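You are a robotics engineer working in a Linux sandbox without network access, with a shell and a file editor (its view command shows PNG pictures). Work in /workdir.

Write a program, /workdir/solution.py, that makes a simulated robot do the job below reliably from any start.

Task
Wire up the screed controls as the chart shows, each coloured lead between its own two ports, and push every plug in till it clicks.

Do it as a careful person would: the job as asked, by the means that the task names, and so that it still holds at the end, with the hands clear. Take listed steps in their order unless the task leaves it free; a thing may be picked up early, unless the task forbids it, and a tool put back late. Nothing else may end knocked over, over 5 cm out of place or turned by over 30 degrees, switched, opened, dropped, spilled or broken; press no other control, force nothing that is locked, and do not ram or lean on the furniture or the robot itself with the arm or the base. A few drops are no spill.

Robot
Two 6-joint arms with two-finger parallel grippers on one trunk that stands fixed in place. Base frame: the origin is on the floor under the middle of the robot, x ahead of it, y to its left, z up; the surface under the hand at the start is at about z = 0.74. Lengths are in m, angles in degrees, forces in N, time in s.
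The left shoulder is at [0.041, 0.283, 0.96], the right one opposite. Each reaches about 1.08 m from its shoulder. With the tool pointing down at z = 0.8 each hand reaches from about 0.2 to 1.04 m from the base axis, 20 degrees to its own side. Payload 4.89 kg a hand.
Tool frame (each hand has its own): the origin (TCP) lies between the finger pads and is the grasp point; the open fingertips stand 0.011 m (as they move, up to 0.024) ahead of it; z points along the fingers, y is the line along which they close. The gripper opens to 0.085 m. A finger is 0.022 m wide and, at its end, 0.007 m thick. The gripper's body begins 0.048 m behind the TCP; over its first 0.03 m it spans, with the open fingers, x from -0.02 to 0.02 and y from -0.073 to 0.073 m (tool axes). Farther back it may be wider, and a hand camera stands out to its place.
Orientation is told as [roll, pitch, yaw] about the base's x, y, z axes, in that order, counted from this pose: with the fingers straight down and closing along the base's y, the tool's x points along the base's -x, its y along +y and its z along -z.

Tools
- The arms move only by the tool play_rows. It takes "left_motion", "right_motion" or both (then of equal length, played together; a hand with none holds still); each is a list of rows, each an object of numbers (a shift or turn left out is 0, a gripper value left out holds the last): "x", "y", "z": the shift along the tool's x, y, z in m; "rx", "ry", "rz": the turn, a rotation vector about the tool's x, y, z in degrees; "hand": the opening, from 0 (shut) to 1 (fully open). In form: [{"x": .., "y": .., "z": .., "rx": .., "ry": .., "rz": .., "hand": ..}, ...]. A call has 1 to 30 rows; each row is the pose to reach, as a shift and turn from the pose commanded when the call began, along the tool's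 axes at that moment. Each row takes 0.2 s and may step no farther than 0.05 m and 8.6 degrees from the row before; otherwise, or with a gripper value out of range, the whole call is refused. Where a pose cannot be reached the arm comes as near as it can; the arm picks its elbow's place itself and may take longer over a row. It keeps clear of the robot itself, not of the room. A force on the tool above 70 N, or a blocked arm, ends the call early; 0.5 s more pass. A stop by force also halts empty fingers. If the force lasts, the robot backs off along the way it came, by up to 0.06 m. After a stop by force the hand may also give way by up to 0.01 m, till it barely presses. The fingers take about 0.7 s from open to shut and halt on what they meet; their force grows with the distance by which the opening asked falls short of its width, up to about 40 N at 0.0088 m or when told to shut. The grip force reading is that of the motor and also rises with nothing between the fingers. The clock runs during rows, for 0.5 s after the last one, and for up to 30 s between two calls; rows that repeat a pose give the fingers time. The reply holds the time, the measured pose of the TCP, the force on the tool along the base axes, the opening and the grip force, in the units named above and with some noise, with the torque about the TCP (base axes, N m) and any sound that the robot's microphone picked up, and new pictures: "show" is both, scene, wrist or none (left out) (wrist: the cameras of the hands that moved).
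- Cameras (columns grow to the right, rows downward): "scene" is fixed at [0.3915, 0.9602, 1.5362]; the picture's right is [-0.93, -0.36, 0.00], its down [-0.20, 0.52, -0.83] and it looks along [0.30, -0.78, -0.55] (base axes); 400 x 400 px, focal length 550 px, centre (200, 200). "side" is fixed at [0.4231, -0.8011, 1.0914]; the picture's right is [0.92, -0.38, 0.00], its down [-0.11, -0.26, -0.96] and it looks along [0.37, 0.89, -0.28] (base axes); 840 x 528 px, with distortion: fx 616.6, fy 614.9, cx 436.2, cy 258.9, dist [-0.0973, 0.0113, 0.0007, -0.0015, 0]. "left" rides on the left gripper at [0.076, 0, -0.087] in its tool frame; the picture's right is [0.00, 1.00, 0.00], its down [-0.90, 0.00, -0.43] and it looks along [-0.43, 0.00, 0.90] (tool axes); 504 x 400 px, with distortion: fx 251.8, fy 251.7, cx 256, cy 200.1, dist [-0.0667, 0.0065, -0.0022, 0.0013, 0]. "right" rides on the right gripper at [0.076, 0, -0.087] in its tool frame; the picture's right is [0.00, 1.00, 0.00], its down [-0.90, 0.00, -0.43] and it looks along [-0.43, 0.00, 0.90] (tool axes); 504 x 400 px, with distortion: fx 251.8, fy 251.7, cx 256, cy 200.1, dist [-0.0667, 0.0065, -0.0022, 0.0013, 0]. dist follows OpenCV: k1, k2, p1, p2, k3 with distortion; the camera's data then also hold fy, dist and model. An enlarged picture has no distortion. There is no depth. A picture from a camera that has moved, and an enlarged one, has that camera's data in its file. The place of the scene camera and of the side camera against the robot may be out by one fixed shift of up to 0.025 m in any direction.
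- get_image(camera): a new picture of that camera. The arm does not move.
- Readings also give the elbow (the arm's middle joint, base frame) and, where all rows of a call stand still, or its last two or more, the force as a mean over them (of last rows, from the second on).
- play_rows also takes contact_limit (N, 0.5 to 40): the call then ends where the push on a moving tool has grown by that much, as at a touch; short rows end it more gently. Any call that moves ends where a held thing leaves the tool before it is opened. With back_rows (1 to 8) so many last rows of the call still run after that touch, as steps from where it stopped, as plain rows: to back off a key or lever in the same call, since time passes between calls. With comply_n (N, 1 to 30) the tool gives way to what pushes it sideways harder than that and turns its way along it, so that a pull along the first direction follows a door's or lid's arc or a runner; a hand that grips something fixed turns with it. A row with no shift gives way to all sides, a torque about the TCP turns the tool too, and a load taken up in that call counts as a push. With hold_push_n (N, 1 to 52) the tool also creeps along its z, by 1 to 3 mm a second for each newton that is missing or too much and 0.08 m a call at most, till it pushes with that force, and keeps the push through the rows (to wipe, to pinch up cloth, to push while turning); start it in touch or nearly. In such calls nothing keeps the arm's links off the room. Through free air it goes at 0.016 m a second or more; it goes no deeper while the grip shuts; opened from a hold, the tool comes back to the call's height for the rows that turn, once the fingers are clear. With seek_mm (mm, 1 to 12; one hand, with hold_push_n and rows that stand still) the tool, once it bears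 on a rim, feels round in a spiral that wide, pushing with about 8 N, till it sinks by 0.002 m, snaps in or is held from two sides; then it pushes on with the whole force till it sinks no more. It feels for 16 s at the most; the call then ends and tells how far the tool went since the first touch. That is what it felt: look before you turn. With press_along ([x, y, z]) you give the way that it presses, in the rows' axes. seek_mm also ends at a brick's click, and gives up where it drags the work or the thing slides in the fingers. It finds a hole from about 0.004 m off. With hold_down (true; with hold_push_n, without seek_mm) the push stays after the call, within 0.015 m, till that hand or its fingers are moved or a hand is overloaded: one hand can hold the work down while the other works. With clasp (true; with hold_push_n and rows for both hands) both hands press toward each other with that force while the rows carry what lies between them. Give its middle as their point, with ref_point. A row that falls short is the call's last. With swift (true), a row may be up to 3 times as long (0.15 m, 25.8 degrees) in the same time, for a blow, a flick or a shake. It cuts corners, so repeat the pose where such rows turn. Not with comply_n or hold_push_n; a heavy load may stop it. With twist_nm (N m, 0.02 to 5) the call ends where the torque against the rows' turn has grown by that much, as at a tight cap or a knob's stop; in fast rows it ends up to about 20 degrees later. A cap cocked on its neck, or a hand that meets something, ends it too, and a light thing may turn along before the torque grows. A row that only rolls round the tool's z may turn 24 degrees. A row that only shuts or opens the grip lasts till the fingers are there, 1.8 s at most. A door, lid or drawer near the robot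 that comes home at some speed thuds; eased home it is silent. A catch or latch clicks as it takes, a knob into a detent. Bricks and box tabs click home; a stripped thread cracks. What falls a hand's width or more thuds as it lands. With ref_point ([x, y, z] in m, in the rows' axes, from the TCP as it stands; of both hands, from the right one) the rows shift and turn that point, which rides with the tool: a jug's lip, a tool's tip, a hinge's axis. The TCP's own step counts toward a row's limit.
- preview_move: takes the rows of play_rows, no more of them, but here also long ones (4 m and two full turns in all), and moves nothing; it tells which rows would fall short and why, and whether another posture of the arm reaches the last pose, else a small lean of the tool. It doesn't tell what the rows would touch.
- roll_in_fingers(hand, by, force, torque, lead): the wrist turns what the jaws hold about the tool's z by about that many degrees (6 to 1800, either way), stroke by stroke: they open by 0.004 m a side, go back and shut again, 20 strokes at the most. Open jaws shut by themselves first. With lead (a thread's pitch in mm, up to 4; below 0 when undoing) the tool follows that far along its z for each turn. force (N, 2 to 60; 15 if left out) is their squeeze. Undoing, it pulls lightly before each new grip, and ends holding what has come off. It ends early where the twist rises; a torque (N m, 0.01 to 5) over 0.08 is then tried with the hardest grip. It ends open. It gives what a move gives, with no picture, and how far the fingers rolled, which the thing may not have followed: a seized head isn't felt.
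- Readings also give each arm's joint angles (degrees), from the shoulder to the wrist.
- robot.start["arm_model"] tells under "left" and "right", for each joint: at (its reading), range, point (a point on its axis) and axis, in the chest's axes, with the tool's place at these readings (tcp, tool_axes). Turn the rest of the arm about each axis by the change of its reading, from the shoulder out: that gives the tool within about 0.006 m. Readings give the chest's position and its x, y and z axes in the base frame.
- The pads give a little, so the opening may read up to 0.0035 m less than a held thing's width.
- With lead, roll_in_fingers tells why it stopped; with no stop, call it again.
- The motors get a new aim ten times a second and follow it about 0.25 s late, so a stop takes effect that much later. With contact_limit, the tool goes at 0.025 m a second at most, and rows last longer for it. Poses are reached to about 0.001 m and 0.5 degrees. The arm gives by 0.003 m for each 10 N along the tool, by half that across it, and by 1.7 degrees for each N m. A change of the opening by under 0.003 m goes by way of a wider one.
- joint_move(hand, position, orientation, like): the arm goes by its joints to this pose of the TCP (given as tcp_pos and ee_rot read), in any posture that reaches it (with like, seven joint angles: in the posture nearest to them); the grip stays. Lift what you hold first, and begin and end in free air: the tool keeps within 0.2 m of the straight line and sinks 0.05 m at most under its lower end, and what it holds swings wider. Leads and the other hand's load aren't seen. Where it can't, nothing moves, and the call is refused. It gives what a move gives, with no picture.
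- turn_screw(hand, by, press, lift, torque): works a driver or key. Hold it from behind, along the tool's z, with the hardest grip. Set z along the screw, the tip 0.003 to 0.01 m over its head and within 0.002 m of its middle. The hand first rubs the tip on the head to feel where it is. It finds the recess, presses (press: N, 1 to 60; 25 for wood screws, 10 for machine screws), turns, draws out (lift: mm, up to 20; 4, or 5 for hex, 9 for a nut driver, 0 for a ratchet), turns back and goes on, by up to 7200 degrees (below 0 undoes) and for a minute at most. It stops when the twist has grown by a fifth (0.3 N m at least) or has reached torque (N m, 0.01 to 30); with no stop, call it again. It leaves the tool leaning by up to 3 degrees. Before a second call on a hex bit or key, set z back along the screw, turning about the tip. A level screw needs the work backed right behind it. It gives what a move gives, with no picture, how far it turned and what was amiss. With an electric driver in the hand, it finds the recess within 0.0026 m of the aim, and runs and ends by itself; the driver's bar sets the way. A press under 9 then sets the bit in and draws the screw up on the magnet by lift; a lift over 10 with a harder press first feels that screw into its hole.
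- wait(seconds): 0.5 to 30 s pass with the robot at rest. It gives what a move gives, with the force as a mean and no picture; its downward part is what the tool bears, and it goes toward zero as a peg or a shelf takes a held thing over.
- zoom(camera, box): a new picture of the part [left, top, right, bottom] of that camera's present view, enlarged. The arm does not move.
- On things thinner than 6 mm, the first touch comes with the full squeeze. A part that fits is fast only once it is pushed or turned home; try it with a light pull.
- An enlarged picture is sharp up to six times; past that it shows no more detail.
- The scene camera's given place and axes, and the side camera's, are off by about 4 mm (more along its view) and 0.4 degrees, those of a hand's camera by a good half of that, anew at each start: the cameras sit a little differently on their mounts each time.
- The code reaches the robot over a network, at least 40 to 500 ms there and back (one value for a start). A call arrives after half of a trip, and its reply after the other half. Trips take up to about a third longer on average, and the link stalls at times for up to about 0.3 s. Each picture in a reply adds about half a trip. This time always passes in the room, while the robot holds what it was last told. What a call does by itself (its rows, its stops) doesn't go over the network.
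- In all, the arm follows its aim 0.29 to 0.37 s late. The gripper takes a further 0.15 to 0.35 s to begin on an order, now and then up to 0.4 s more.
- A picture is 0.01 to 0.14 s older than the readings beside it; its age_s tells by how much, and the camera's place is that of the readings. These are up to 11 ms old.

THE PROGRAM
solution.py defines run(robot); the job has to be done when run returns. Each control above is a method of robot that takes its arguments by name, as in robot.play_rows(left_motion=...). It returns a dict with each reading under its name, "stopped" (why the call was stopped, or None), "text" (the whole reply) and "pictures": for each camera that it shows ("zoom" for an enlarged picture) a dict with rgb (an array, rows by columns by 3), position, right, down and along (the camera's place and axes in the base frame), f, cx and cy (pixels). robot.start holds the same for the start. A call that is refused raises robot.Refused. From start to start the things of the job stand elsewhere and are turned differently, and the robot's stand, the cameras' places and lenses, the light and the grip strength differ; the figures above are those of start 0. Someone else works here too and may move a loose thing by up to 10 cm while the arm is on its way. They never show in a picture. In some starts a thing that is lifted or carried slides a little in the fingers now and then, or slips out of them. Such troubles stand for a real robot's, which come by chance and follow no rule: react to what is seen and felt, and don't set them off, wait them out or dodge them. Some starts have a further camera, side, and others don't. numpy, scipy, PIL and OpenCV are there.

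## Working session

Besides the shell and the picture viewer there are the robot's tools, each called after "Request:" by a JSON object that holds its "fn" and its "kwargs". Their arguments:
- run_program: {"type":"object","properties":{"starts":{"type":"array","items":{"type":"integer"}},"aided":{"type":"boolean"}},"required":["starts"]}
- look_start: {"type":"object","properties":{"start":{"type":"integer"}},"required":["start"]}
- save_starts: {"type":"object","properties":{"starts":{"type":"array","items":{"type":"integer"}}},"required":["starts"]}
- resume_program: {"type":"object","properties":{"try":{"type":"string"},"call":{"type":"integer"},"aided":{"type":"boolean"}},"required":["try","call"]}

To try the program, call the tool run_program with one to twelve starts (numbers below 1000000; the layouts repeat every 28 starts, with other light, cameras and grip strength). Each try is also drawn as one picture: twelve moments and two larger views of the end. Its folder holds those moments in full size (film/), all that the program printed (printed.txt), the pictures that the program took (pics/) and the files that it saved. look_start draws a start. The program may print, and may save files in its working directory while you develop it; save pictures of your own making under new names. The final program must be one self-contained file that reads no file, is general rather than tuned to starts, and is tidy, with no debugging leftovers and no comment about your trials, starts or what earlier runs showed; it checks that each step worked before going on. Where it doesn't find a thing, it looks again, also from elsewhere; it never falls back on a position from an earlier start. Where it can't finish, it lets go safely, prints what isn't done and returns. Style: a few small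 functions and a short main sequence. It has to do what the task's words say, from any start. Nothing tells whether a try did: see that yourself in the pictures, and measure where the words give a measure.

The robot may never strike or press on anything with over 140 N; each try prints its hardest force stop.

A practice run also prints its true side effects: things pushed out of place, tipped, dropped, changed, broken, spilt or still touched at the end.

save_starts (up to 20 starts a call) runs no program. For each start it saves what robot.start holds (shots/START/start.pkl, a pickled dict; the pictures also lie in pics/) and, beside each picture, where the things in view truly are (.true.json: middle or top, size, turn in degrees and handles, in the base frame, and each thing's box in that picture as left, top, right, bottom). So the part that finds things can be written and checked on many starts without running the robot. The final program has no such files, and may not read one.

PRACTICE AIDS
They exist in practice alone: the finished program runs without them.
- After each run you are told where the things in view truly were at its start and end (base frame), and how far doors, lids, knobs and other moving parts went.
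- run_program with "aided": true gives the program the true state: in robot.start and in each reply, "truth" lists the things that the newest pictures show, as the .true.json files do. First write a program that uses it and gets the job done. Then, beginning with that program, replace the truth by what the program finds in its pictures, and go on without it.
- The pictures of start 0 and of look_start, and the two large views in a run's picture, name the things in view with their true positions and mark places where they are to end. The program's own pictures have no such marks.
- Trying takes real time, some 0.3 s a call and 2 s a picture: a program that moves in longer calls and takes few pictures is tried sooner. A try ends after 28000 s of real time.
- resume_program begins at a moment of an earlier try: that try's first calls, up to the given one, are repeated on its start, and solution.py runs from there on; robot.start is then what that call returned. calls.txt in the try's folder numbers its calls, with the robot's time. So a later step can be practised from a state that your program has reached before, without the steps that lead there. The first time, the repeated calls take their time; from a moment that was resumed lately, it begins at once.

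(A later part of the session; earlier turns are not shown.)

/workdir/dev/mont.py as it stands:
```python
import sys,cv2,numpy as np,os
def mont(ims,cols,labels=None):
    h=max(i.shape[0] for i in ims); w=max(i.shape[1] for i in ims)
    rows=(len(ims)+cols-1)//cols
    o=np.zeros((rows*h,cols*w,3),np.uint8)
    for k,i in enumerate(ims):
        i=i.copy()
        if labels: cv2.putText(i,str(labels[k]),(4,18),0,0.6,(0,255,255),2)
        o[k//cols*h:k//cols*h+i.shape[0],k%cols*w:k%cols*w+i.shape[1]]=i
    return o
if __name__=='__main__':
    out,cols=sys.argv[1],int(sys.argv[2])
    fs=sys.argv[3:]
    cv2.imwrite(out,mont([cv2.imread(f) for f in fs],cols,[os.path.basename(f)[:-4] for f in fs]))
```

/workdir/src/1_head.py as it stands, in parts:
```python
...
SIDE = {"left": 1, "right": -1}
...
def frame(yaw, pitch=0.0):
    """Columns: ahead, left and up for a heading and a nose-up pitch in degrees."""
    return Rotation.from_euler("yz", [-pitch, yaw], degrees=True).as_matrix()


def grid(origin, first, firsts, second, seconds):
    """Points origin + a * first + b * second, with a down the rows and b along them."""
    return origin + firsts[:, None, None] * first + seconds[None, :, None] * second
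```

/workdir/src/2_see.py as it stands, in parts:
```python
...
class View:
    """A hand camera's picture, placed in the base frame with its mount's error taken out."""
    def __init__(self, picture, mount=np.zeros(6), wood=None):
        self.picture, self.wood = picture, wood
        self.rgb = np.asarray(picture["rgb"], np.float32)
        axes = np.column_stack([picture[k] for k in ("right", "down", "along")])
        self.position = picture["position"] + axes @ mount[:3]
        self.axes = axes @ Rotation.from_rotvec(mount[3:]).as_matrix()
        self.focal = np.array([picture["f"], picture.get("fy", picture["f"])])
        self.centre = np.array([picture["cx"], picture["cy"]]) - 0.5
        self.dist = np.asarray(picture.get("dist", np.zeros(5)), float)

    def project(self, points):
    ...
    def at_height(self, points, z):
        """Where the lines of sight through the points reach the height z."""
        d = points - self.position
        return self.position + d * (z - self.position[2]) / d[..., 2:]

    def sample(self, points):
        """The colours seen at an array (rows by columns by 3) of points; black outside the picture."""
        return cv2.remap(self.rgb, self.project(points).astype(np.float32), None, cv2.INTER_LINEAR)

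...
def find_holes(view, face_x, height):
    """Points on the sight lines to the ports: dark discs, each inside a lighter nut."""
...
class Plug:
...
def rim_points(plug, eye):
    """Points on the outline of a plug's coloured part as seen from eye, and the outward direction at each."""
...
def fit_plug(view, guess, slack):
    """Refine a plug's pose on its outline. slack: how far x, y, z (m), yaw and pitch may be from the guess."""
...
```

Request:
{"fn": "run_program", "kwargs": {"starts": [2,4,9,12,24], "aided": true}}

```text
start 2: the program ran to its end; ended at 50 s after 46 calls; force stops 0; side effects: none; picture: runs/008_start2/film.png
truly, at the start (base frame, m): red lead middle [0.721, -0.191, 0.743]; red plug middle [0.84, -0.197, 0.747], turned -111.0 degrees; red plug middle [0.812, -0.268, 0.747], turned -111.0 degrees; yellow lead middle [0.649, 0.283, 0.743]; yellow plug middle [0.769, 0.275, 0.747], turned -112.0 degrees; yellow plug middle [0.74, 0.205, 0.747], turned -112.0 degrees; blue lead middle [0.701, -0.053, 0.743]; blue plug middle [0.812, -0.009, 0.747], turned -87.0 degrees; blue plug middle [0.816, -0.085, 0.747], turned -87.0 degrees; green lead middle [0.621, 0.089, 0.743]; green plug middle [0.74, 0.097, 0.747], turned -105.0 degrees; green plug middle [0.721, 0.024, 0.747], turned -105.0 degrees; purple lead middle [0.599, -0.334, 0.743]; purple plug middle [0.705, -0.278, 0.747], turned -81.0 degrees; purple plug middle [0.717, -0.353, 0.747], turned -81.0 degrees
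truly, at the end (base frame, m): red lead middle [0.721, -0.191, 0.743]; red plug middle [0.84, -0.197, 0.747], turned -111.0 degrees; red plug middle [0.812, -0.268, 0.747], turned -111.0 degrees; yellow lead middle [0.649, 0.282, 0.743]; yellow plug middle [0.769, 0.274, 0.747], turned -112.0 degrees; yellow plug middle [0.74, 0.205, 0.748], turned -112.0 degrees; blue lead middle [0.701, -0.053, 0.743]; blue plug middle [0.812, -0.009, 0.747], turned -87.0 degrees; blue plug middle [0.816, -0.085, 0.747], turned -87.0 degrees; green lead middle [0.621, 0.089, 0.743]; green plug middle [0.74, 0.097, 0.747], turned -105.0 degrees; green plug middle [0.721, 0.024, 0.747], turned -105.0 degrees; purple lead middle [0.6, -0.335, 0.743]; purple plug middle [0.705, -0.278, 0.748], turned -81.0 degrees; purple plug middle [0.718, -0.354, 0.747], turned -80.0 degrees
clock: 9.5
left_tcp_pos: [0.759, 0.2197, 1.0193]
left_ee_rot: [-0.1, 0.0, 0.1]
left_force: [-0.7, -1.0, 0.4]
left_wrist_torque: [-0.02, 0.04, -0.05]
left_width: 0.0853
left_gripper_force: 0.0
left_joint angles: [5.3, 32.3, 0.0, 66.2, 98.5, 89.9, 5.5]
left_elbow: [0.2853, 0.3939, 1.3187]
right_tcp_pos: [0.7605, -0.221, 1.0207]
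right_ee_rot: [-0.1, -0.1, 0.1]
right_force: [-0.5, -0.3, 0.2]
right_wrist_torque: [-0.01, -0.04, -0.02]
right_width: 0.0854
right_gripper_force: 0.2
right_joint angles: [5.3, 32.4, 0.0, 65.9, 98.4, 90.1, 5.2]
right_elbow: [0.2847, -0.3918, 1.3182]
left joints allow a turn about the tool's z of: [180.0, -170.0]
right joints allow a turn about the tool's z of: [170.0, -180.0]
chest position: [-0.0001, -0.0, 0.9601]
chest axes: [[1.0, 0.0, 0.0001], [0.0, 1.0, 0.0], [-0.0001, 0.0, 1.0]]
0.0146
0.0149

start 4: the program ran to its end; ended at 53 s after 46 calls; force stops 0; side effects: none; picture: runs/008_start4/film.png
truly, at the start (base frame, m): red lead middle [0.674, -0.158, 0.743]; red plug middle [0.782, -0.107, 0.747], turned -83.0 degrees; red plug middle [0.791, -0.182, 0.747], turned -83.0 degrees; yellow lead middle [0.685, 0.297, 0.743]; yellow plug middle [0.797, 0.337, 0.747], turned -89.0 degrees; yellow plug middle [0.798, 0.261, 0.747], turned -89.0 degrees; blue lead middle [0.692, 0.0, 0.743]; blue plug middle [0.811, 0.015, 0.747], turned -101.0 degrees; blue plug middle [0.796, -0.06, 0.747], turned -101.0 degrees; green lead middle [0.663, 0.117, 0.743]; green plug middle [0.768, 0.174, 0.747], turned -80.0 degrees; green plug middle [0.781, 0.099, 0.747], turned -80.0 degrees; purple lead middle [0.592, -0.277, 0.742]; purple plug middle [0.699, -0.226, 0.747], turned -83.0 degrees; purple plug middle [0.708, -0.301, 0.747], turned -83.0 degrees
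truly, at the end (base frame, m): red lead middle [0.674, -0.158, 0.743]; red plug middle [0.782, -0.107, 0.747], turned -83.0 degrees; red plug middle [0.791, -0.182, 0.747], turned -83.0 degrees; yellow lead middle [0.685, 0.297, 0.743]; yellow plug middle [0.797, 0.338, 0.747], turned -89.0 degrees; yellow plug middle [0.798, 0.26, 0.748], turned -88.0 degrees; blue lead middle [0.692, 0.0, 0.743]; blue plug middle [0.811, 0.015, 0.747], turned -101.0 degrees; blue plug middle [0.796, -0.06, 0.747], turned -101.0 degrees; green lead middle [0.663, 0.117, 0.743]; green plug middle [0.768, 0.174, 0.747], turned -80.0 degrees; green plug middle [0.781, 0.099, 0.747], turned -80.0 degrees; purple lead middle [0.592, -0.277, 0.742]; purple plug middle [0.699, -0.226, 0.748], turned -84.0 degrees; purple plug middle [0.708, -0.3, 0.747], turned -83.0 degrees
clock: 10.0
left_tcp_pos: [0.7598, 0.2205, 1.0208]
left_ee_rot: [-0.2, -0.1, 0.1]
left_force: [-0.2, 0.3, -0.2]
left_wrist_torque: [-0.01, -0.01, -0.03]
left_width: 0.0849
left_gripper_force: 0.1
left_joint angles: [5.2, 32.3, 0.0, 66.1, 98.4, 89.8, 5.3]
left_elbow: [0.2853, 0.3912, 1.319]
right_tcp_pos: [0.7599, -0.2204, 1.0193]
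right_ee_rot: [0.0, 0.0, 0.2]
right_force: [-0.2, 0.1, 0.1]
right_wrist_torque: [0.02, -0.02, 0.01]
right_width: 0.0852
right_gripper_force: 0.1
right_joint angles: [5.3, 32.4, 0.0, 66.1, 98.5, 90.0, 5.1]
right_elbow: [0.2838, -0.3921, 1.318]
left joints allow a turn about the tool's z of: [180.0, -170.0]
right joints allow a turn about the tool's z of: [170.0, -180.0]
chest position: [-0.0003, -0.0, 0.96]
chest axes: [[1.0, 0.0, 0.0001], [0.0, 1.0, 0.0], [-0.0001, 0.0, 1.0]]
0.0147
0.0148

start 9: the program ran to its end; ended at 52 s after 46 calls; force stops 0; side effects: none; picture: runs/008_start9/film.png
truly, at the start (base frame, m): red lead middle [0.664, -0.169, 0.743]; red plug middle [0.75, -0.087, 0.747], turned -65.0 degrees; red plug middle [0.782, -0.156, 0.747], turned -65.0 degrees; yellow lead middle [0.63, 0.288, 0.743]; yellow plug middle [0.737, 0.34, 0.747], turned -83.0 degrees; yellow plug middle [0.746, 0.265, 0.747], turned -83.0 degrees; blue lead middle [0.708, 0.026, 0.743]; blue plug middle [0.824, 0.051, 0.747], turned -96.0 degrees; blue plug middle [0.816, -0.025, 0.747], turned -96.0 degrees; green lead middle [0.682, 0.149, 0.743]; green plug middle [0.789, 0.201, 0.747], turned -83.0 degrees; green plug middle [0.799, 0.126, 0.747], turned -83.0 degrees; purple lead middle [0.713, -0.34, 0.743]; purple plug middle [0.821, -0.288, 0.747], turned -83.0 degrees; purple plug middle [0.83, -0.364, 0.747], turned -83.0 degrees
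truly, at the end (base frame, m): red lead middle [0.664, -0.169, 0.743]; red plug middle [0.75, -0.087, 0.747], turned -65.0 degrees; red plug middle [0.782, -0.156, 0.747], turned -65.0 degrees; yellow lead middle [0.63, 0.289, 0.743]; yellow plug middle [0.738, 0.34, 0.747], turned -83.0 degrees; yellow plug middle [0.746, 0.264, 0.748], turned -83.0 degrees; blue lead middle [0.708, 0.026, 0.743]; blue plug middle [0.824, 0.051, 0.747], turned -96.0 degrees; blue plug middle [0.816, -0.025, 0.747], turned -96.0 degrees; green lead middle [0.682, 0.149, 0.743]; green plug middle [0.789, 0.201, 0.747], turned -83.0 degrees; green plug middle [0.799, 0.126, 0.747], turned -83.0 degrees; purple lead middle [0.713, -0.341, 0.743]; purple plug middle [0.821, -0.288, 0.748], turned -83.0 degrees; purple plug middle [0.83, -0.364, 0.747], turned -83.0 degrees
clock: 9.9
left_tcp_pos: [0.7602, 0.2195, 1.0196]
left_ee_rot: [-0.1, 0.1, 0.2]
left_force: [0.1, 0.6, 0.9]
left_wrist_torque: [0.02, 0.0, -0.01]
left_width: 0.0848
left_gripper_force: 0.1
left_joint angles: [5.3, 32.5, 0.0, 65.8, 98.3, 89.9, 5.6]
left_elbow: [0.2846, 0.3914, 1.3214]
right_tcp_pos: [0.7599, -0.2201, 1.0195]
right_ee_rot: [0.2, -0.1, 0.1]
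right_force: [1.0, -0.6, 0.6]
right_wrist_torque: [0.03, 0.02, 0.01]
right_width: 0.0852
right_gripper_force: 0.0
right_joint angles: [5.2, 32.3, 0.0, 66.1, 98.5, 89.8, 5.1]
right_elbow: [0.2847, -0.3908, 1.3183]
left joints allow a turn about the tool's z of: [180.0, -170.0]
right joints allow a turn about the tool's z of: [170.0, -180.0]
chest position: [0.0003, -0.0001, 0.9598]
chest axes: [[1.0, 0.0, 0.0], [0.0, 1.0, 0.0], [0.0, 0.0, 1.0]]
0.015
0.0147

start 12: the program ran to its end; ended at 65 s after 46 calls; force stops 0; side effects: none; picture: runs/008_start12/film.png
truly, at the start (base frame, m): red lead middle [0.659, -0.148, 0.743]; red plug middle [0.768, -0.161, 0.747], turned -115.0 degrees; red plug middle [0.767, -0.188, 0.747], turned -96.0 degrees; yellow lead middle [0.709, 0.34, 0.743]; yellow plug middle [0.82, 0.386, 0.747], turned -86.0 degrees; yellow plug middle [0.825, 0.31, 0.747], turned -86.0 degrees; blue lead middle [0.71, -0.048, 0.743]; blue plug middle [0.81, 0.015, 0.747], turned -79.0 degrees; blue plug middle [0.829, -0.058, 0.747], turned -76.0 degrees; green lead middle [0.713, 0.215, 0.743]; green plug middle [0.831, 0.232, 0.747], turned -100.0 degrees; green plug middle [0.818, 0.158, 0.747], turned -100.0 degrees; purple lead middle [0.627, -0.302, 0.743]; purple plug middle [0.734, -0.25, 0.747], turned -83.0 degrees; purple plug middle [0.743, -0.325, 0.747], turned -83.0 degrees
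truly, at the end (base frame, m): red lead middle [0.659, -0.148, 0.743]; red plug middle [0.768, -0.161, 0.747], turned -115.0 degrees; red plug middle [0.767, -0.188, 0.747], turned -96.0 degrees; yellow lead middle [0.709, 0.34, 0.743]; yellow plug middle [0.819, 0.386, 0.747], turned -87.0 degrees; yellow plug middle [0.825, 0.309, 0.748], turned -85.0 degrees; blue lead middle [0.71, -0.048, 0.743]; blue plug middle [0.81, 0.015, 0.747], turned -79.0 degrees; blue plug middle [0.829, -0.058, 0.747], turned -76.0 degrees; green lead middle [0.713, 0.215, 0.743]; green plug middle [0.831, 0.232, 0.747], turned -100.0 degrees; green plug middle [0.818, 0.158, 0.747], turned -100.0 degrees; purple lead middle [0.627, -0.302, 0.743]; purple plug middle [0.734, -0.25, 0.748], turned -83.0 degrees; purple plug middle [0.744, -0.325, 0.747], turned -83.0 degrees
clock: 12.8
left_tcp_pos: [0.7603, 0.2201, 1.0207]
left_ee_rot: [0.1, -0.1, -0.1]
left_force: [-0.4, 0.1, 0.8]
left_wrist_torque: [0.0, -0.05, -0.01]
left_width: 0.0853
left_gripper_force: 0.0
left_joint angles: [5.4, 32.4, 0.0, 65.8, 98.3, 90.1, 5.3]
left_elbow: [0.2851, 0.3943, 1.3218]
right_tcp_pos: [0.7597, -0.22, 1.02]
right_ee_rot: [-0.1, 0.0, 0.1]
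right_force: [0.4, -0.8, -0.1]
right_wrist_torque: [-0.04, 0.01, -0.01]
right_width: 0.0849
right_gripper_force: 0.1
right_joint angles: [5.4, 32.4, 0.0, 65.9, 98.3, 90.1, 5.3]
right_elbow: [0.2866, -0.3932, 1.3193]
left joints allow a turn about the tool's z of: [180.0, -170.0]
right joints allow a turn about the tool's z of: [170.0, -180.0]
chest position: [-0.0001, 0.0, 0.9602]
chest axes: [[1.0, 0.0, 0.0001], [0.0, 1.0, 0.0], [-0.0001, 0.0, 1.0]]
0.0149
0.0149

start 24: the program ran to its end; ended at 59 s after 46 calls; force stops 0; side effects: none; picture: runs/008_start24/film.png
truly, at the start (base frame, m): red lead middle [0.638, -0.126, 0.745]; red plug middle [0.74, -0.065, 0.747], turned -75.0 degrees; red plug middle [0.755, -0.138, 0.747], turned -77.0 degrees; yellow lead middle [0.669, 0.312, 0.743]; yellow plug middle [0.769, 0.377, 0.747], turned -76.0 degrees; yellow plug middle [0.788, 0.304, 0.747], turned -76.0 degrees; blue lead middle [0.676, -0.036, 0.743]; blue plug middle [0.763, 0.056, 0.747], turned -61.0 degrees; blue plug middle [0.787, -0.022, 0.747], turned -58.0 degrees; green lead middle [0.703, 0.176, 0.743]; green plug middle [0.815, 0.217, 0.747], turned -88.0 degrees; green plug middle [0.817, 0.141, 0.747], turned -88.0 degrees; purple lead middle [0.715, -0.214, 0.743]; purple plug middle [0.827, -0.172, 0.747], turned -88.0 degrees; purple plug middle [0.829, -0.248, 0.747], turned -88.0 degrees
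truly, at the end (base frame, m): red lead middle [0.638, -0.126, 0.745]; red plug middle [0.74, -0.065, 0.747], turned -75.0 degrees; red plug middle [0.755, -0.138, 0.747], turned -77.0 degrees; yellow lead middle [0.669, 0.313, 0.743]; yellow plug middle [0.768, 0.379, 0.748], turned -76.0 degrees; yellow plug middle [0.788, 0.303, 0.748], turned -75.0 degrees; blue lead middle [0.676, -0.036, 0.743]; blue plug middle [0.763, 0.056, 0.747], turned -61.0 degrees; blue plug middle [0.787, -0.022, 0.747], turned -58.0 degrees; green lead middle [0.703, 0.176, 0.743]; green plug middle [0.815, 0.217, 0.747], turned -88.0 degrees; green plug middle [0.817, 0.141, 0.747], turned -88.0 degrees; purple lead middle [0.714, -0.214, 0.743]; purple plug middle [0.827, -0.172, 0.748], turned -88.0 degrees; purple plug middle [0.828, -0.246, 0.747], turned -87.0 degrees
clock: 11.5
left_tcp_pos: [0.7605, 0.2207, 1.0198]
left_ee_rot: [-0.2, 0.0, 0.0]
left_force: [0.5, 0.8, -0.4]
left_wrist_torque: [-0.01, 0.02, 0.0]
left_width: 0.0853
left_gripper_force: 0.2
left_joint angles: [5.2, 32.4, 0.0, 65.9, 98.4, 89.8, 5.2]
left_elbow: [0.2863, 0.392, 1.3195]
right_tcp_pos: [0.7602, -0.2216, 1.0202]
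right_ee_rot: [-0.1, -0.1, 0.1]
right_force: [0.2, 0.6, 0.4]
right_wrist_torque: [0.03, -0.01, 0.04]
right_width: 0.085
right_gripper_force: 0.0
right_joint angles: [5.2, 32.3, 0.0, 66.1, 98.5, 90.1, 5.1]
right_elbow: [0.2849, -0.3935, 1.3175]
left joints allow a turn about the tool's z of: [180.0, -170.0]
right joints allow a turn about the tool's z of: [170.0, -180.0]
chest position: [-0.0002, 0.0, 0.9598]
chest axes: [[1.0, 0.0, 0.0], [0.0, 1.0, 0.0], [0.0, 0.0, 1.0]]
0.0149
0.0149
```

```bash
cd /workdir; cat > dev/lib.py <<'E'
import sys,pickle,glob,time,json,os
sys.path.insert(0,'/workdir/dev')
from mont import mont
exec(''.join(open(f).read() for f in sorted(glob.glob('/workdir/src/[1-8]_*.py'))))
X=np.array([1.,0,0]);Y=np.array([0,1.,0])
def load(d):
    log,dev=pickle.load(open(d+'/calls.pkl','rb'))
    fs=sorted(f for f in glob.glob(d+'/pics/*.png') if not os.path.basename(f).startswith('000'))
    k=0
    for n,e in enumerate(log):
        for c,p in e[2].get('pictures',{}).items():
            p['file']=fs[k] if k<len(fs) else None;k+=1
    return log,dev
def pic(e):
    p=dict(list(e[2]['pictures'].values())[0]);p['rgb']=cv2.imread(p['file'])[...,::-1];return p
E
cat > src/4_survey.py <<'E'


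# ---------------------------------------------------------------- the survey

def group_holes(views, face_x, height):
    """Rough places of the ports, left to right, and sightings (view, port number, pixel) of them."""
    found = [(view, hole) for view in views for hole in find_holes(view, face_x, height)]
    found = [(view, hole, view.at_height(hole, height)) for view, hole in found]
    if not found:
        return np.zeros((0, 3)), []
    middle_x = np.median([place[0] for _, _, place in found])
    found = sorted((f for f in found if abs(f[2][0] - middle_x) < 0.017), key=lambda f: -f[2][1])
    numbers = np.cumsum(np.r_[0, -np.diff([place[1] for _, _, place in found]) > 0.025])
    places = np.array([np.mean([f[2] for f, n in zip(found, numbers) if n == k], 0) for k in range(numbers[-1] + 1)])
    return places, [(view, n, view.project(hole)) for (view, hole, _), n in zip(found, numbers)]


def adjust(places, sightings, hand_of):
    """Fit the ports, in one level row, together with the errors of both cameras' mounts."""
    def unpack(q):
        mounts = dict(zip(SIDE, q[:12].reshape(2, 6) * np.repeat([0.003, 0.005], 3)))
        y = places[:, 1] + 0.01 * q[15:]
        x = places[:, 0].mean() + 0.01 * q[12] + 0.05 * q[13] * (y - y.mean())
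        return mounts, np.c_[x, y, places[:, 2] + 0.01 * q[14]]

    def misses(q):
        mounts, ports = unpack(q)
        views = {view: View(view.picture, mounts[hand]) for view, hand in hand_of.items()}
        return np.r_[np.ravel([views[view].project(ports[n]) - pixel for view, n, pixel in sightings]) / 0.25, q]

    rough = least_squares(misses, np.zeros(15 + len(places)), loss="soft_l1", f_scale=4)
    fit = least_squares(misses, rough.x, loss="cauchy", f_scale=3)
    return *unpack(fit.x), np.median(abs(fit.fun[:2 * len(sightings)])) * 0.25
E
sed -i 's/self.rgb = np.asarray(picture\["rgb"\], np.float32)/self.rgb = picture["rgb"]/; s/return cv2.remap(self.rgb, self/return cv2.remap(np.float32(self.rgb), self/' src/2_see.py
cat > dev/t2.py <<'E'
from lib import *
np.set_printoptions(precision=2,suppress=True,linewidth=200)
ims=[]
for d in sorted(glob.glob('runs/008_*')):
    log,_=load(d)
    G=[e for e in log if e[0]=='get_image']
    hand_of={View(pic(e)):e[1]['camera'] for e in G[:6]}
    t=time.time()
    pl,S=group_holes(list(hand_of),0.89,0.776)
    M,ports,err=adjust(pl,S,hand_of)
    print(d,len(pl),len(S),np.bincount([s[1] for s in S]),'err',round(err,3),round(time.time()-t,1),{h:np.r_[m[:3]*1e3,np.degrees(m[3:])] for h,m in M.items()})
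    print('   ',ports[[0,-1],0]*1e3,ports[0,2]*1e3,ports[:,1]*1e3)
    wood={}
    for e in G[6:8]:
        h=e[1]['camera'];v=View(pic(e));wood[h]=np.median(v.sample(grid(np.array([0,0,0.74]),X,np.arange(0.65,0.87,0.004),Y,SIDE[h]*np.arange(0,0.45,0.004))).reshape(-1,3),0)
    last=None
    for e in log:
        if e[0]=='play_rows': last=e[2]
        if e[0]=='zoom' and e is not log[-1] and e is not log[-3]:
            h=e[1]['camera'];v=View(pic(e),M[h],wood[h])
            tp=np.array(last[h+'_tcp_pos'])
            t=min([t for t in e[2]['truth'] if 'plug' in t['name']],key=lambda t:np.linalg.norm(t['centre']-tp))
            yaw=(t['yaw']+180)%180-90
            g=Plug(t['name'].split()[0],np.array(t['centre'])+[0.001,-0.001,0.001],yaw+3)
            p=fit_plug(v,g,np.array([.005,.005,.005,10,8]))
            ims.append(pic(e)['rgb'][...,::-1].copy())
            for q in v.project(rim_points(p,v.position)[0]): cv2.circle(ims[-1],tuple(q.round().astype(int).tolist()),1,(255,255,255),-1)
            tw=np.median(v.rgb[:60].reshape(-1,3),0)
            print('      ',h[0],g.colour[0],'w',round(last[h+'_width'],3),(p.middle-t['centre'])@frame(yaw)*1e3,f"yaw {p.yaw-yaw:.1f} pitch {p.pitch:.1f} tilt {t['tilt']} score {p.score:.2f}",tw/tw[1]/(wood[h]/wood[h][1]))
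    if d.endswith('t9'): ims+=[pic(log[-3])['rgb'][...,::-1],pic(log[-1])['rgb'][...,::-1]]
cv2.imwrite('dev/a.png',mont(ims[-12:-6]+ims[-2:]+[ims[7]],3))
E
PYTHONPATH=dev python3 dev/t2.py
```

```text
Traceback (most recent call last):
  File "/workdir/dev/t2.py", line 1, in <module>
    from lib import *
  File "/workdir/dev/lib.py", line 3, in <module>
    from mont import mont
  File "/workdir/dev/mont.py", line 1, in <module>
    import sys,cv2,numpy as np,os
ModuleNotFoundError: No module named 'cv2'
```

View /workdir/dev/a.png

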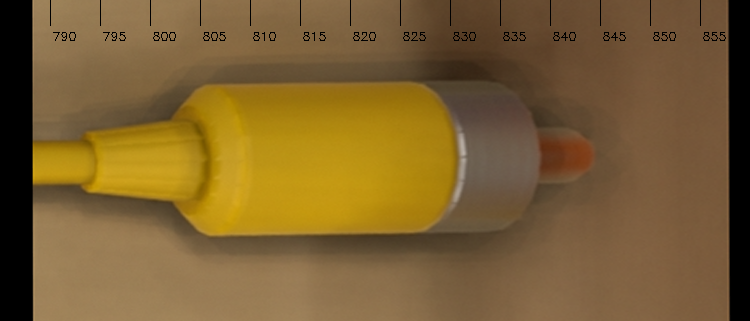

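```bash
cd /workdir; python3 dev/t2.py
```

```text
runs/008_start12 10 28 [2 3 3 3 2 3 3 3 3 3] err 0.064 0.5 {'left': array([ 2.35,  1.28,  0.29,  0.21, -0.13,  0.08]), 'right': array([ 0.33, -1.33, -3.7 , -0.04, -0.32, -0.12])}
    [889.8  889.85] 776.4804689585864 [ 374.47  279.43  219.46  109.59    0.89  -55.14 -111.18 -200.2  -260.3  -360.43]
       l y w 0.051 [ 1.42 -0.89 -3.13] yaw -0.4 pitch -4.2 tilt 90 score 1.00 [1.01 1.   0.94]
       l y w 0.015 [ 2.73 -0.26 -3.15] yaw 0.1 pitch 1.4 tilt 90 score 0.94 [1.02 1.   0.92]
       l y w 0.015 [ 3.51 -0.41 -3.91] yaw 1.4 pitch 2.1 tilt 90 score 0.66 [1.02 1.   0.97]
       l y w 0.05 [ 1.32 -0.38 -3.68] yaw -0.5 pitch -4.1 tilt 90 score 1.00 [1.01 1.   0.96]
       l g w 0.05 [ 1.29 -0.07 -1.11] yaw -0.2 pitch 3.8 tilt 90 score 0.97 [1.   1.   0.99]
       r p w 0.05 [ 0.37 -0.18  0.43] yaw 0.1 pitch 5.6 tilt 90 score 0.94 [0.98 1.   1.  ]
       r p w 0.015 [ 2.8   0.54 -3.08] yaw 0.5 pitch 8.3 tilt 90 score 0.89 [1.   1.   0.98]
       r p w 0.015 [-3.27  0.27  4.51] yaw 0.2 pitch -14.0 tilt 90 score 0.69 [0.99 1.   0.99]
       r p w 0.05 [-0.01 -0.06 -0.3 ] yaw -0.4 pitch 6.4 tilt 90 score 0.94 [1.   1.   0.97]
       r r w 0.05 [ 1.29 -0.5  -2.35] yaw -0.0 pitch -3.8 tilt 90 score 1.00 [1.02 1.   0.91]
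runs/008_start2 10 29 [3 3 3 3 3 3 3 3 3 2] err 0.05 0.5 {'left': array([-0.32,  0.34,  2.59, -0.09, -0.15,  0.18]), 'right': array([ 1.15,  1.9 , -1.16,  0.16, -0.25,  0.22])}
    [889.48 889.91] 777.0390138015543 [ 324.94  230.01  170.1    60.29  -48.65 -104.54 -160.43 -249.38 -309.22 -409.13]
       l y w 0.051 [ 1.94 -0.08 -3.07] yaw -0.2 pitch -3.8 tilt 90 score 1.00 [1.   1.   0.97]
       l y w 0.015 [ 3.19 -0.1  -2.99] yaw 0.6 pitch 1.8 tilt 90 score 0.89 [1.01 1.   0.95]
       l y w 0.015 [ 2.5   0.1  -1.99] yaw 0.9 pitch 3.6 tilt 90 score 0.89 [1.02 1.   0.97]
       l y w 0.05 [ 2.08 -0.8  -4.34] yaw 0.3 pitch -4.5 tilt 90 score 1.00 [1.   1.   0.98]
       l g w 0.05 [ 1.31 -0.53 -1.  ] yaw 0.4 pitch 4.5 tilt 90 score 1.00 [1. 1. 1.]
       r p w 0.05 [0.17 0.53 0.03] yaw 0.0 pitch -8.6 tilt 90 score 1.00 [0.99 1.   0.99]
       r p w 0.015 [ 1.59  0.25 -2.29] yaw 1.4 pitch 4.5 tilt 90 score 0.83 [1.01 1.   1.01]
       r p w 0.015 [ 2.49  1.12 -3.31] yaw 2.0 pitch 3.5 tilt 90 score 0.54 [1.   1.   1.01]
       r p w 0.051 [-0.12  0.22 -0.48] yaw -0.3 pitch 5.6 tilt 90 score 0.94 [1.   1.   0.99]
       r r w 0.051 [ 1.51  0.75 -2.66] yaw -0.3 pitch -3.2 tilt 90 score 1.00 [1.01 1.   0.95]
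runs/008_start24 10 28 [2 3 3 3 2 3 3 3 3 3] err 0.078 0.5 {'left': array([-1.38,  1.58,  3.55,  0.13, -0.06, -0.02]), 'right': array([ 0.94, -0.64, -1.95,  0.2 , -0.04,  0.09])}
    [889.71 889.85] 775.2018136298453 [ 375.14  280.11  220.1   110.1     0.98  -55.02 -111.24 -200.53 -260.63 -360.8 ]
       l y w 0.051 [ 1.99  0.44 -4.23] yaw 0.1 pitch -4.6 tilt 90 score 1.00 [1.01 1.   0.98]
       l y w 0.015 [ 2.52  0.48 -3.85] yaw 0.6 pitch 4.3 tilt 90 score 0.80 [1.02 1.   0.96]
       l y w 0.015 [-2.7  -2.12  2.34] yaw -6.0 pitch -5.3 tilt 90 score 0.60 [1.02 1.   0.96]
       l y w 0.051 [ 1.77  0.56 -4.98] yaw -0.3 pitch -4.1 tilt 90 score 1.00 [1.01 1.   0.99]
       l g w 0.051 [ 0.74  0.15 -2.41] yaw -0.4 pitch 1.8 tilt 90 score 1.00 [1.   1.   0.99]
       r p w 0.05 [-0.14 -0.29 -0.71] yaw -0.3 pitch 3.7 tilt 90 score 0.94 [1.03 1.   0.95]
       r p w 0.015 [ 2.04 -0.55 -2.91] yaw 0.8 pitch 4.5 tilt 90 score 0.71 [1.05 1.   0.99]
       r p w 0.015 [ 3.3   0.36 -5.99] yaw 1.9 pitch 2.2 tilt 90 score 0.54 [1.03 1.   0.97]
       r p w 0.05 [-1.2  -0.21 -1.29] yaw -0.6 pitch -11.6 tilt 90 score 0.97 [1.02 1.   0.99]
       r r w 0.05 [ 1.2  -0.55 -3.45] yaw 0.1 pitch -2.0 tilt 90 score 1.00 [1.06 1.   0.99]
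runs/008_start4 10 28 [2 3 3 3 2 3 3 3 3 3] err 0.05 0.6 {'left': array([-2.27,  0.49, -3.99,  0.08,  0.22,  0.13]), 'right': array([-1.2 ,  2.87,  1.89,  0.34, -0.27, -0.13])}
    [889.82 889.85] 775.9852383457235 [ 374.96  279.92  219.96  110.04    0.99  -54.91 -111.02 -200.19 -260.33 -360.37]
       l y w 0.05 [ 1.39  0.11 -3.08] yaw -0.4 pitch -2.5 tilt 90 score 1.00 [1.01 1.   0.96]
       l y w 0.015 [ 2.41  0.17 -4.11] yaw 1.0 pitch 3.7 tilt 90 score 0.80 [1.03 1.   0.93]
       l y w 0.015 [-1.8  -1.94  1.48] yaw -4.5 pitch -2.8 tilt 90 score 0.69 [1.01 1.   0.95]
       l y w 0.05 [ 1.92 -0.31 -4.06] yaw 0.3 pitch -2.0 tilt 90 score 1.00 [1.01 1.   0.97]
       l g w 0.05 [ 1.11 -0.37 -2.55] yaw -0.2 pitch 1.8 tilt 90 score 1.00 [0.99 1.   0.98]
       r p w 0.05 [-0.06 -0.44  0.06] yaw -0.3 pitch 3.9 tilt 90 score 0.94 [0.99 1.   1.01]
       r p w 0.015 [ 8.09 -1.63 -9.37] yaw -4.9 pitch 7.5 tilt 90 score 0.40 [1.02 1.   1.03]
       r p w 0.015 [ 2.43  0.59 -4.43] yaw 2.7 pitch 7.2 tilt 90 score 0.49 [1.01 1.   1.05]
       r p w 0.05 [ 0.09 -0.23 -0.32] yaw 0.1 pitch 6.0 tilt 90 score 0.94 [1.01 1.   0.97]
       r r w 0.05 [ 0.6  -0.12 -2.55] yaw -0.2 pitch -4.4 tilt 90 score 1.00 [1.02 1.   0.95]
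runs/008_start9 10 28 [2 3 3 3 2 3 3 3 3 3] err 0.048 0.5 {'left': array([-1.24,  0.88, -1.22,  0.13, -0.08, -0.05]), 'right': array([-0.75, -0.4 ,  2.33,  0.17,  0.13,  0.07])}
    [890.12 889.76] 775.2106411182467 [ 374.93  279.88  220.    110.02    0.84  -55.18 -111.32 -200.39 -260.46 -360.63]
       l y w 0.051 [ 2.11  0.02 -4.51] yaw -0.3 pitch -3.2 tilt 90 score 1.00 [1.   1.   0.97]
       l y w 0.015 [ 3.77  0.05 -5.08] yaw 0.4 pitch 4.5 tilt 90 score 1.00 [1.01 1.   0.94]
       l y w 0.015 [0.4  0.94 0.48] yaw 2.2 pitch 21.9 tilt 90 score 0.86 [1.01 1.   0.96]
       l y w 0.051 [ 2.24  0.58 -4.82] yaw 0.2 pitch -3.4 tilt 90 score 1.00 [1.   1.   0.97]
       l g w 0.051 [ 2.03  0.61 -3.05] yaw 0.1 pitch 3.7 tilt 90 score 1.00 [1.   1.   0.99]
       r p w 0.05 [-0.33 -0.28 -0.2 ] yaw -0.0 pitch 4.5 tilt 90 score 0.94 [0.98 1.   1.01]
       r p w 0.015 [ 2.04  0.03 -3.94] yaw -0.4 pitch 4.6 tilt 90 score 0.94 [1.   1.   1.02]
       r p w 0.015 [ 3.36 -0.62 -5.41] yaw -3.0 pitch 3.1 tilt 90 score 0.60 [0.98 1.   1.  ]
       r p w 0.05 [-0.82 -0.4  -1.01] yaw -0.5 pitch 5.0 tilt 90 score 0.94 [1.01 1.   0.97]
       r r w 0.05 [ 1.76  0.02 -3.79] yaw 0.1 pitch -2.9 tilt 90 score 1.00 [1.01 1.   0.95]
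```

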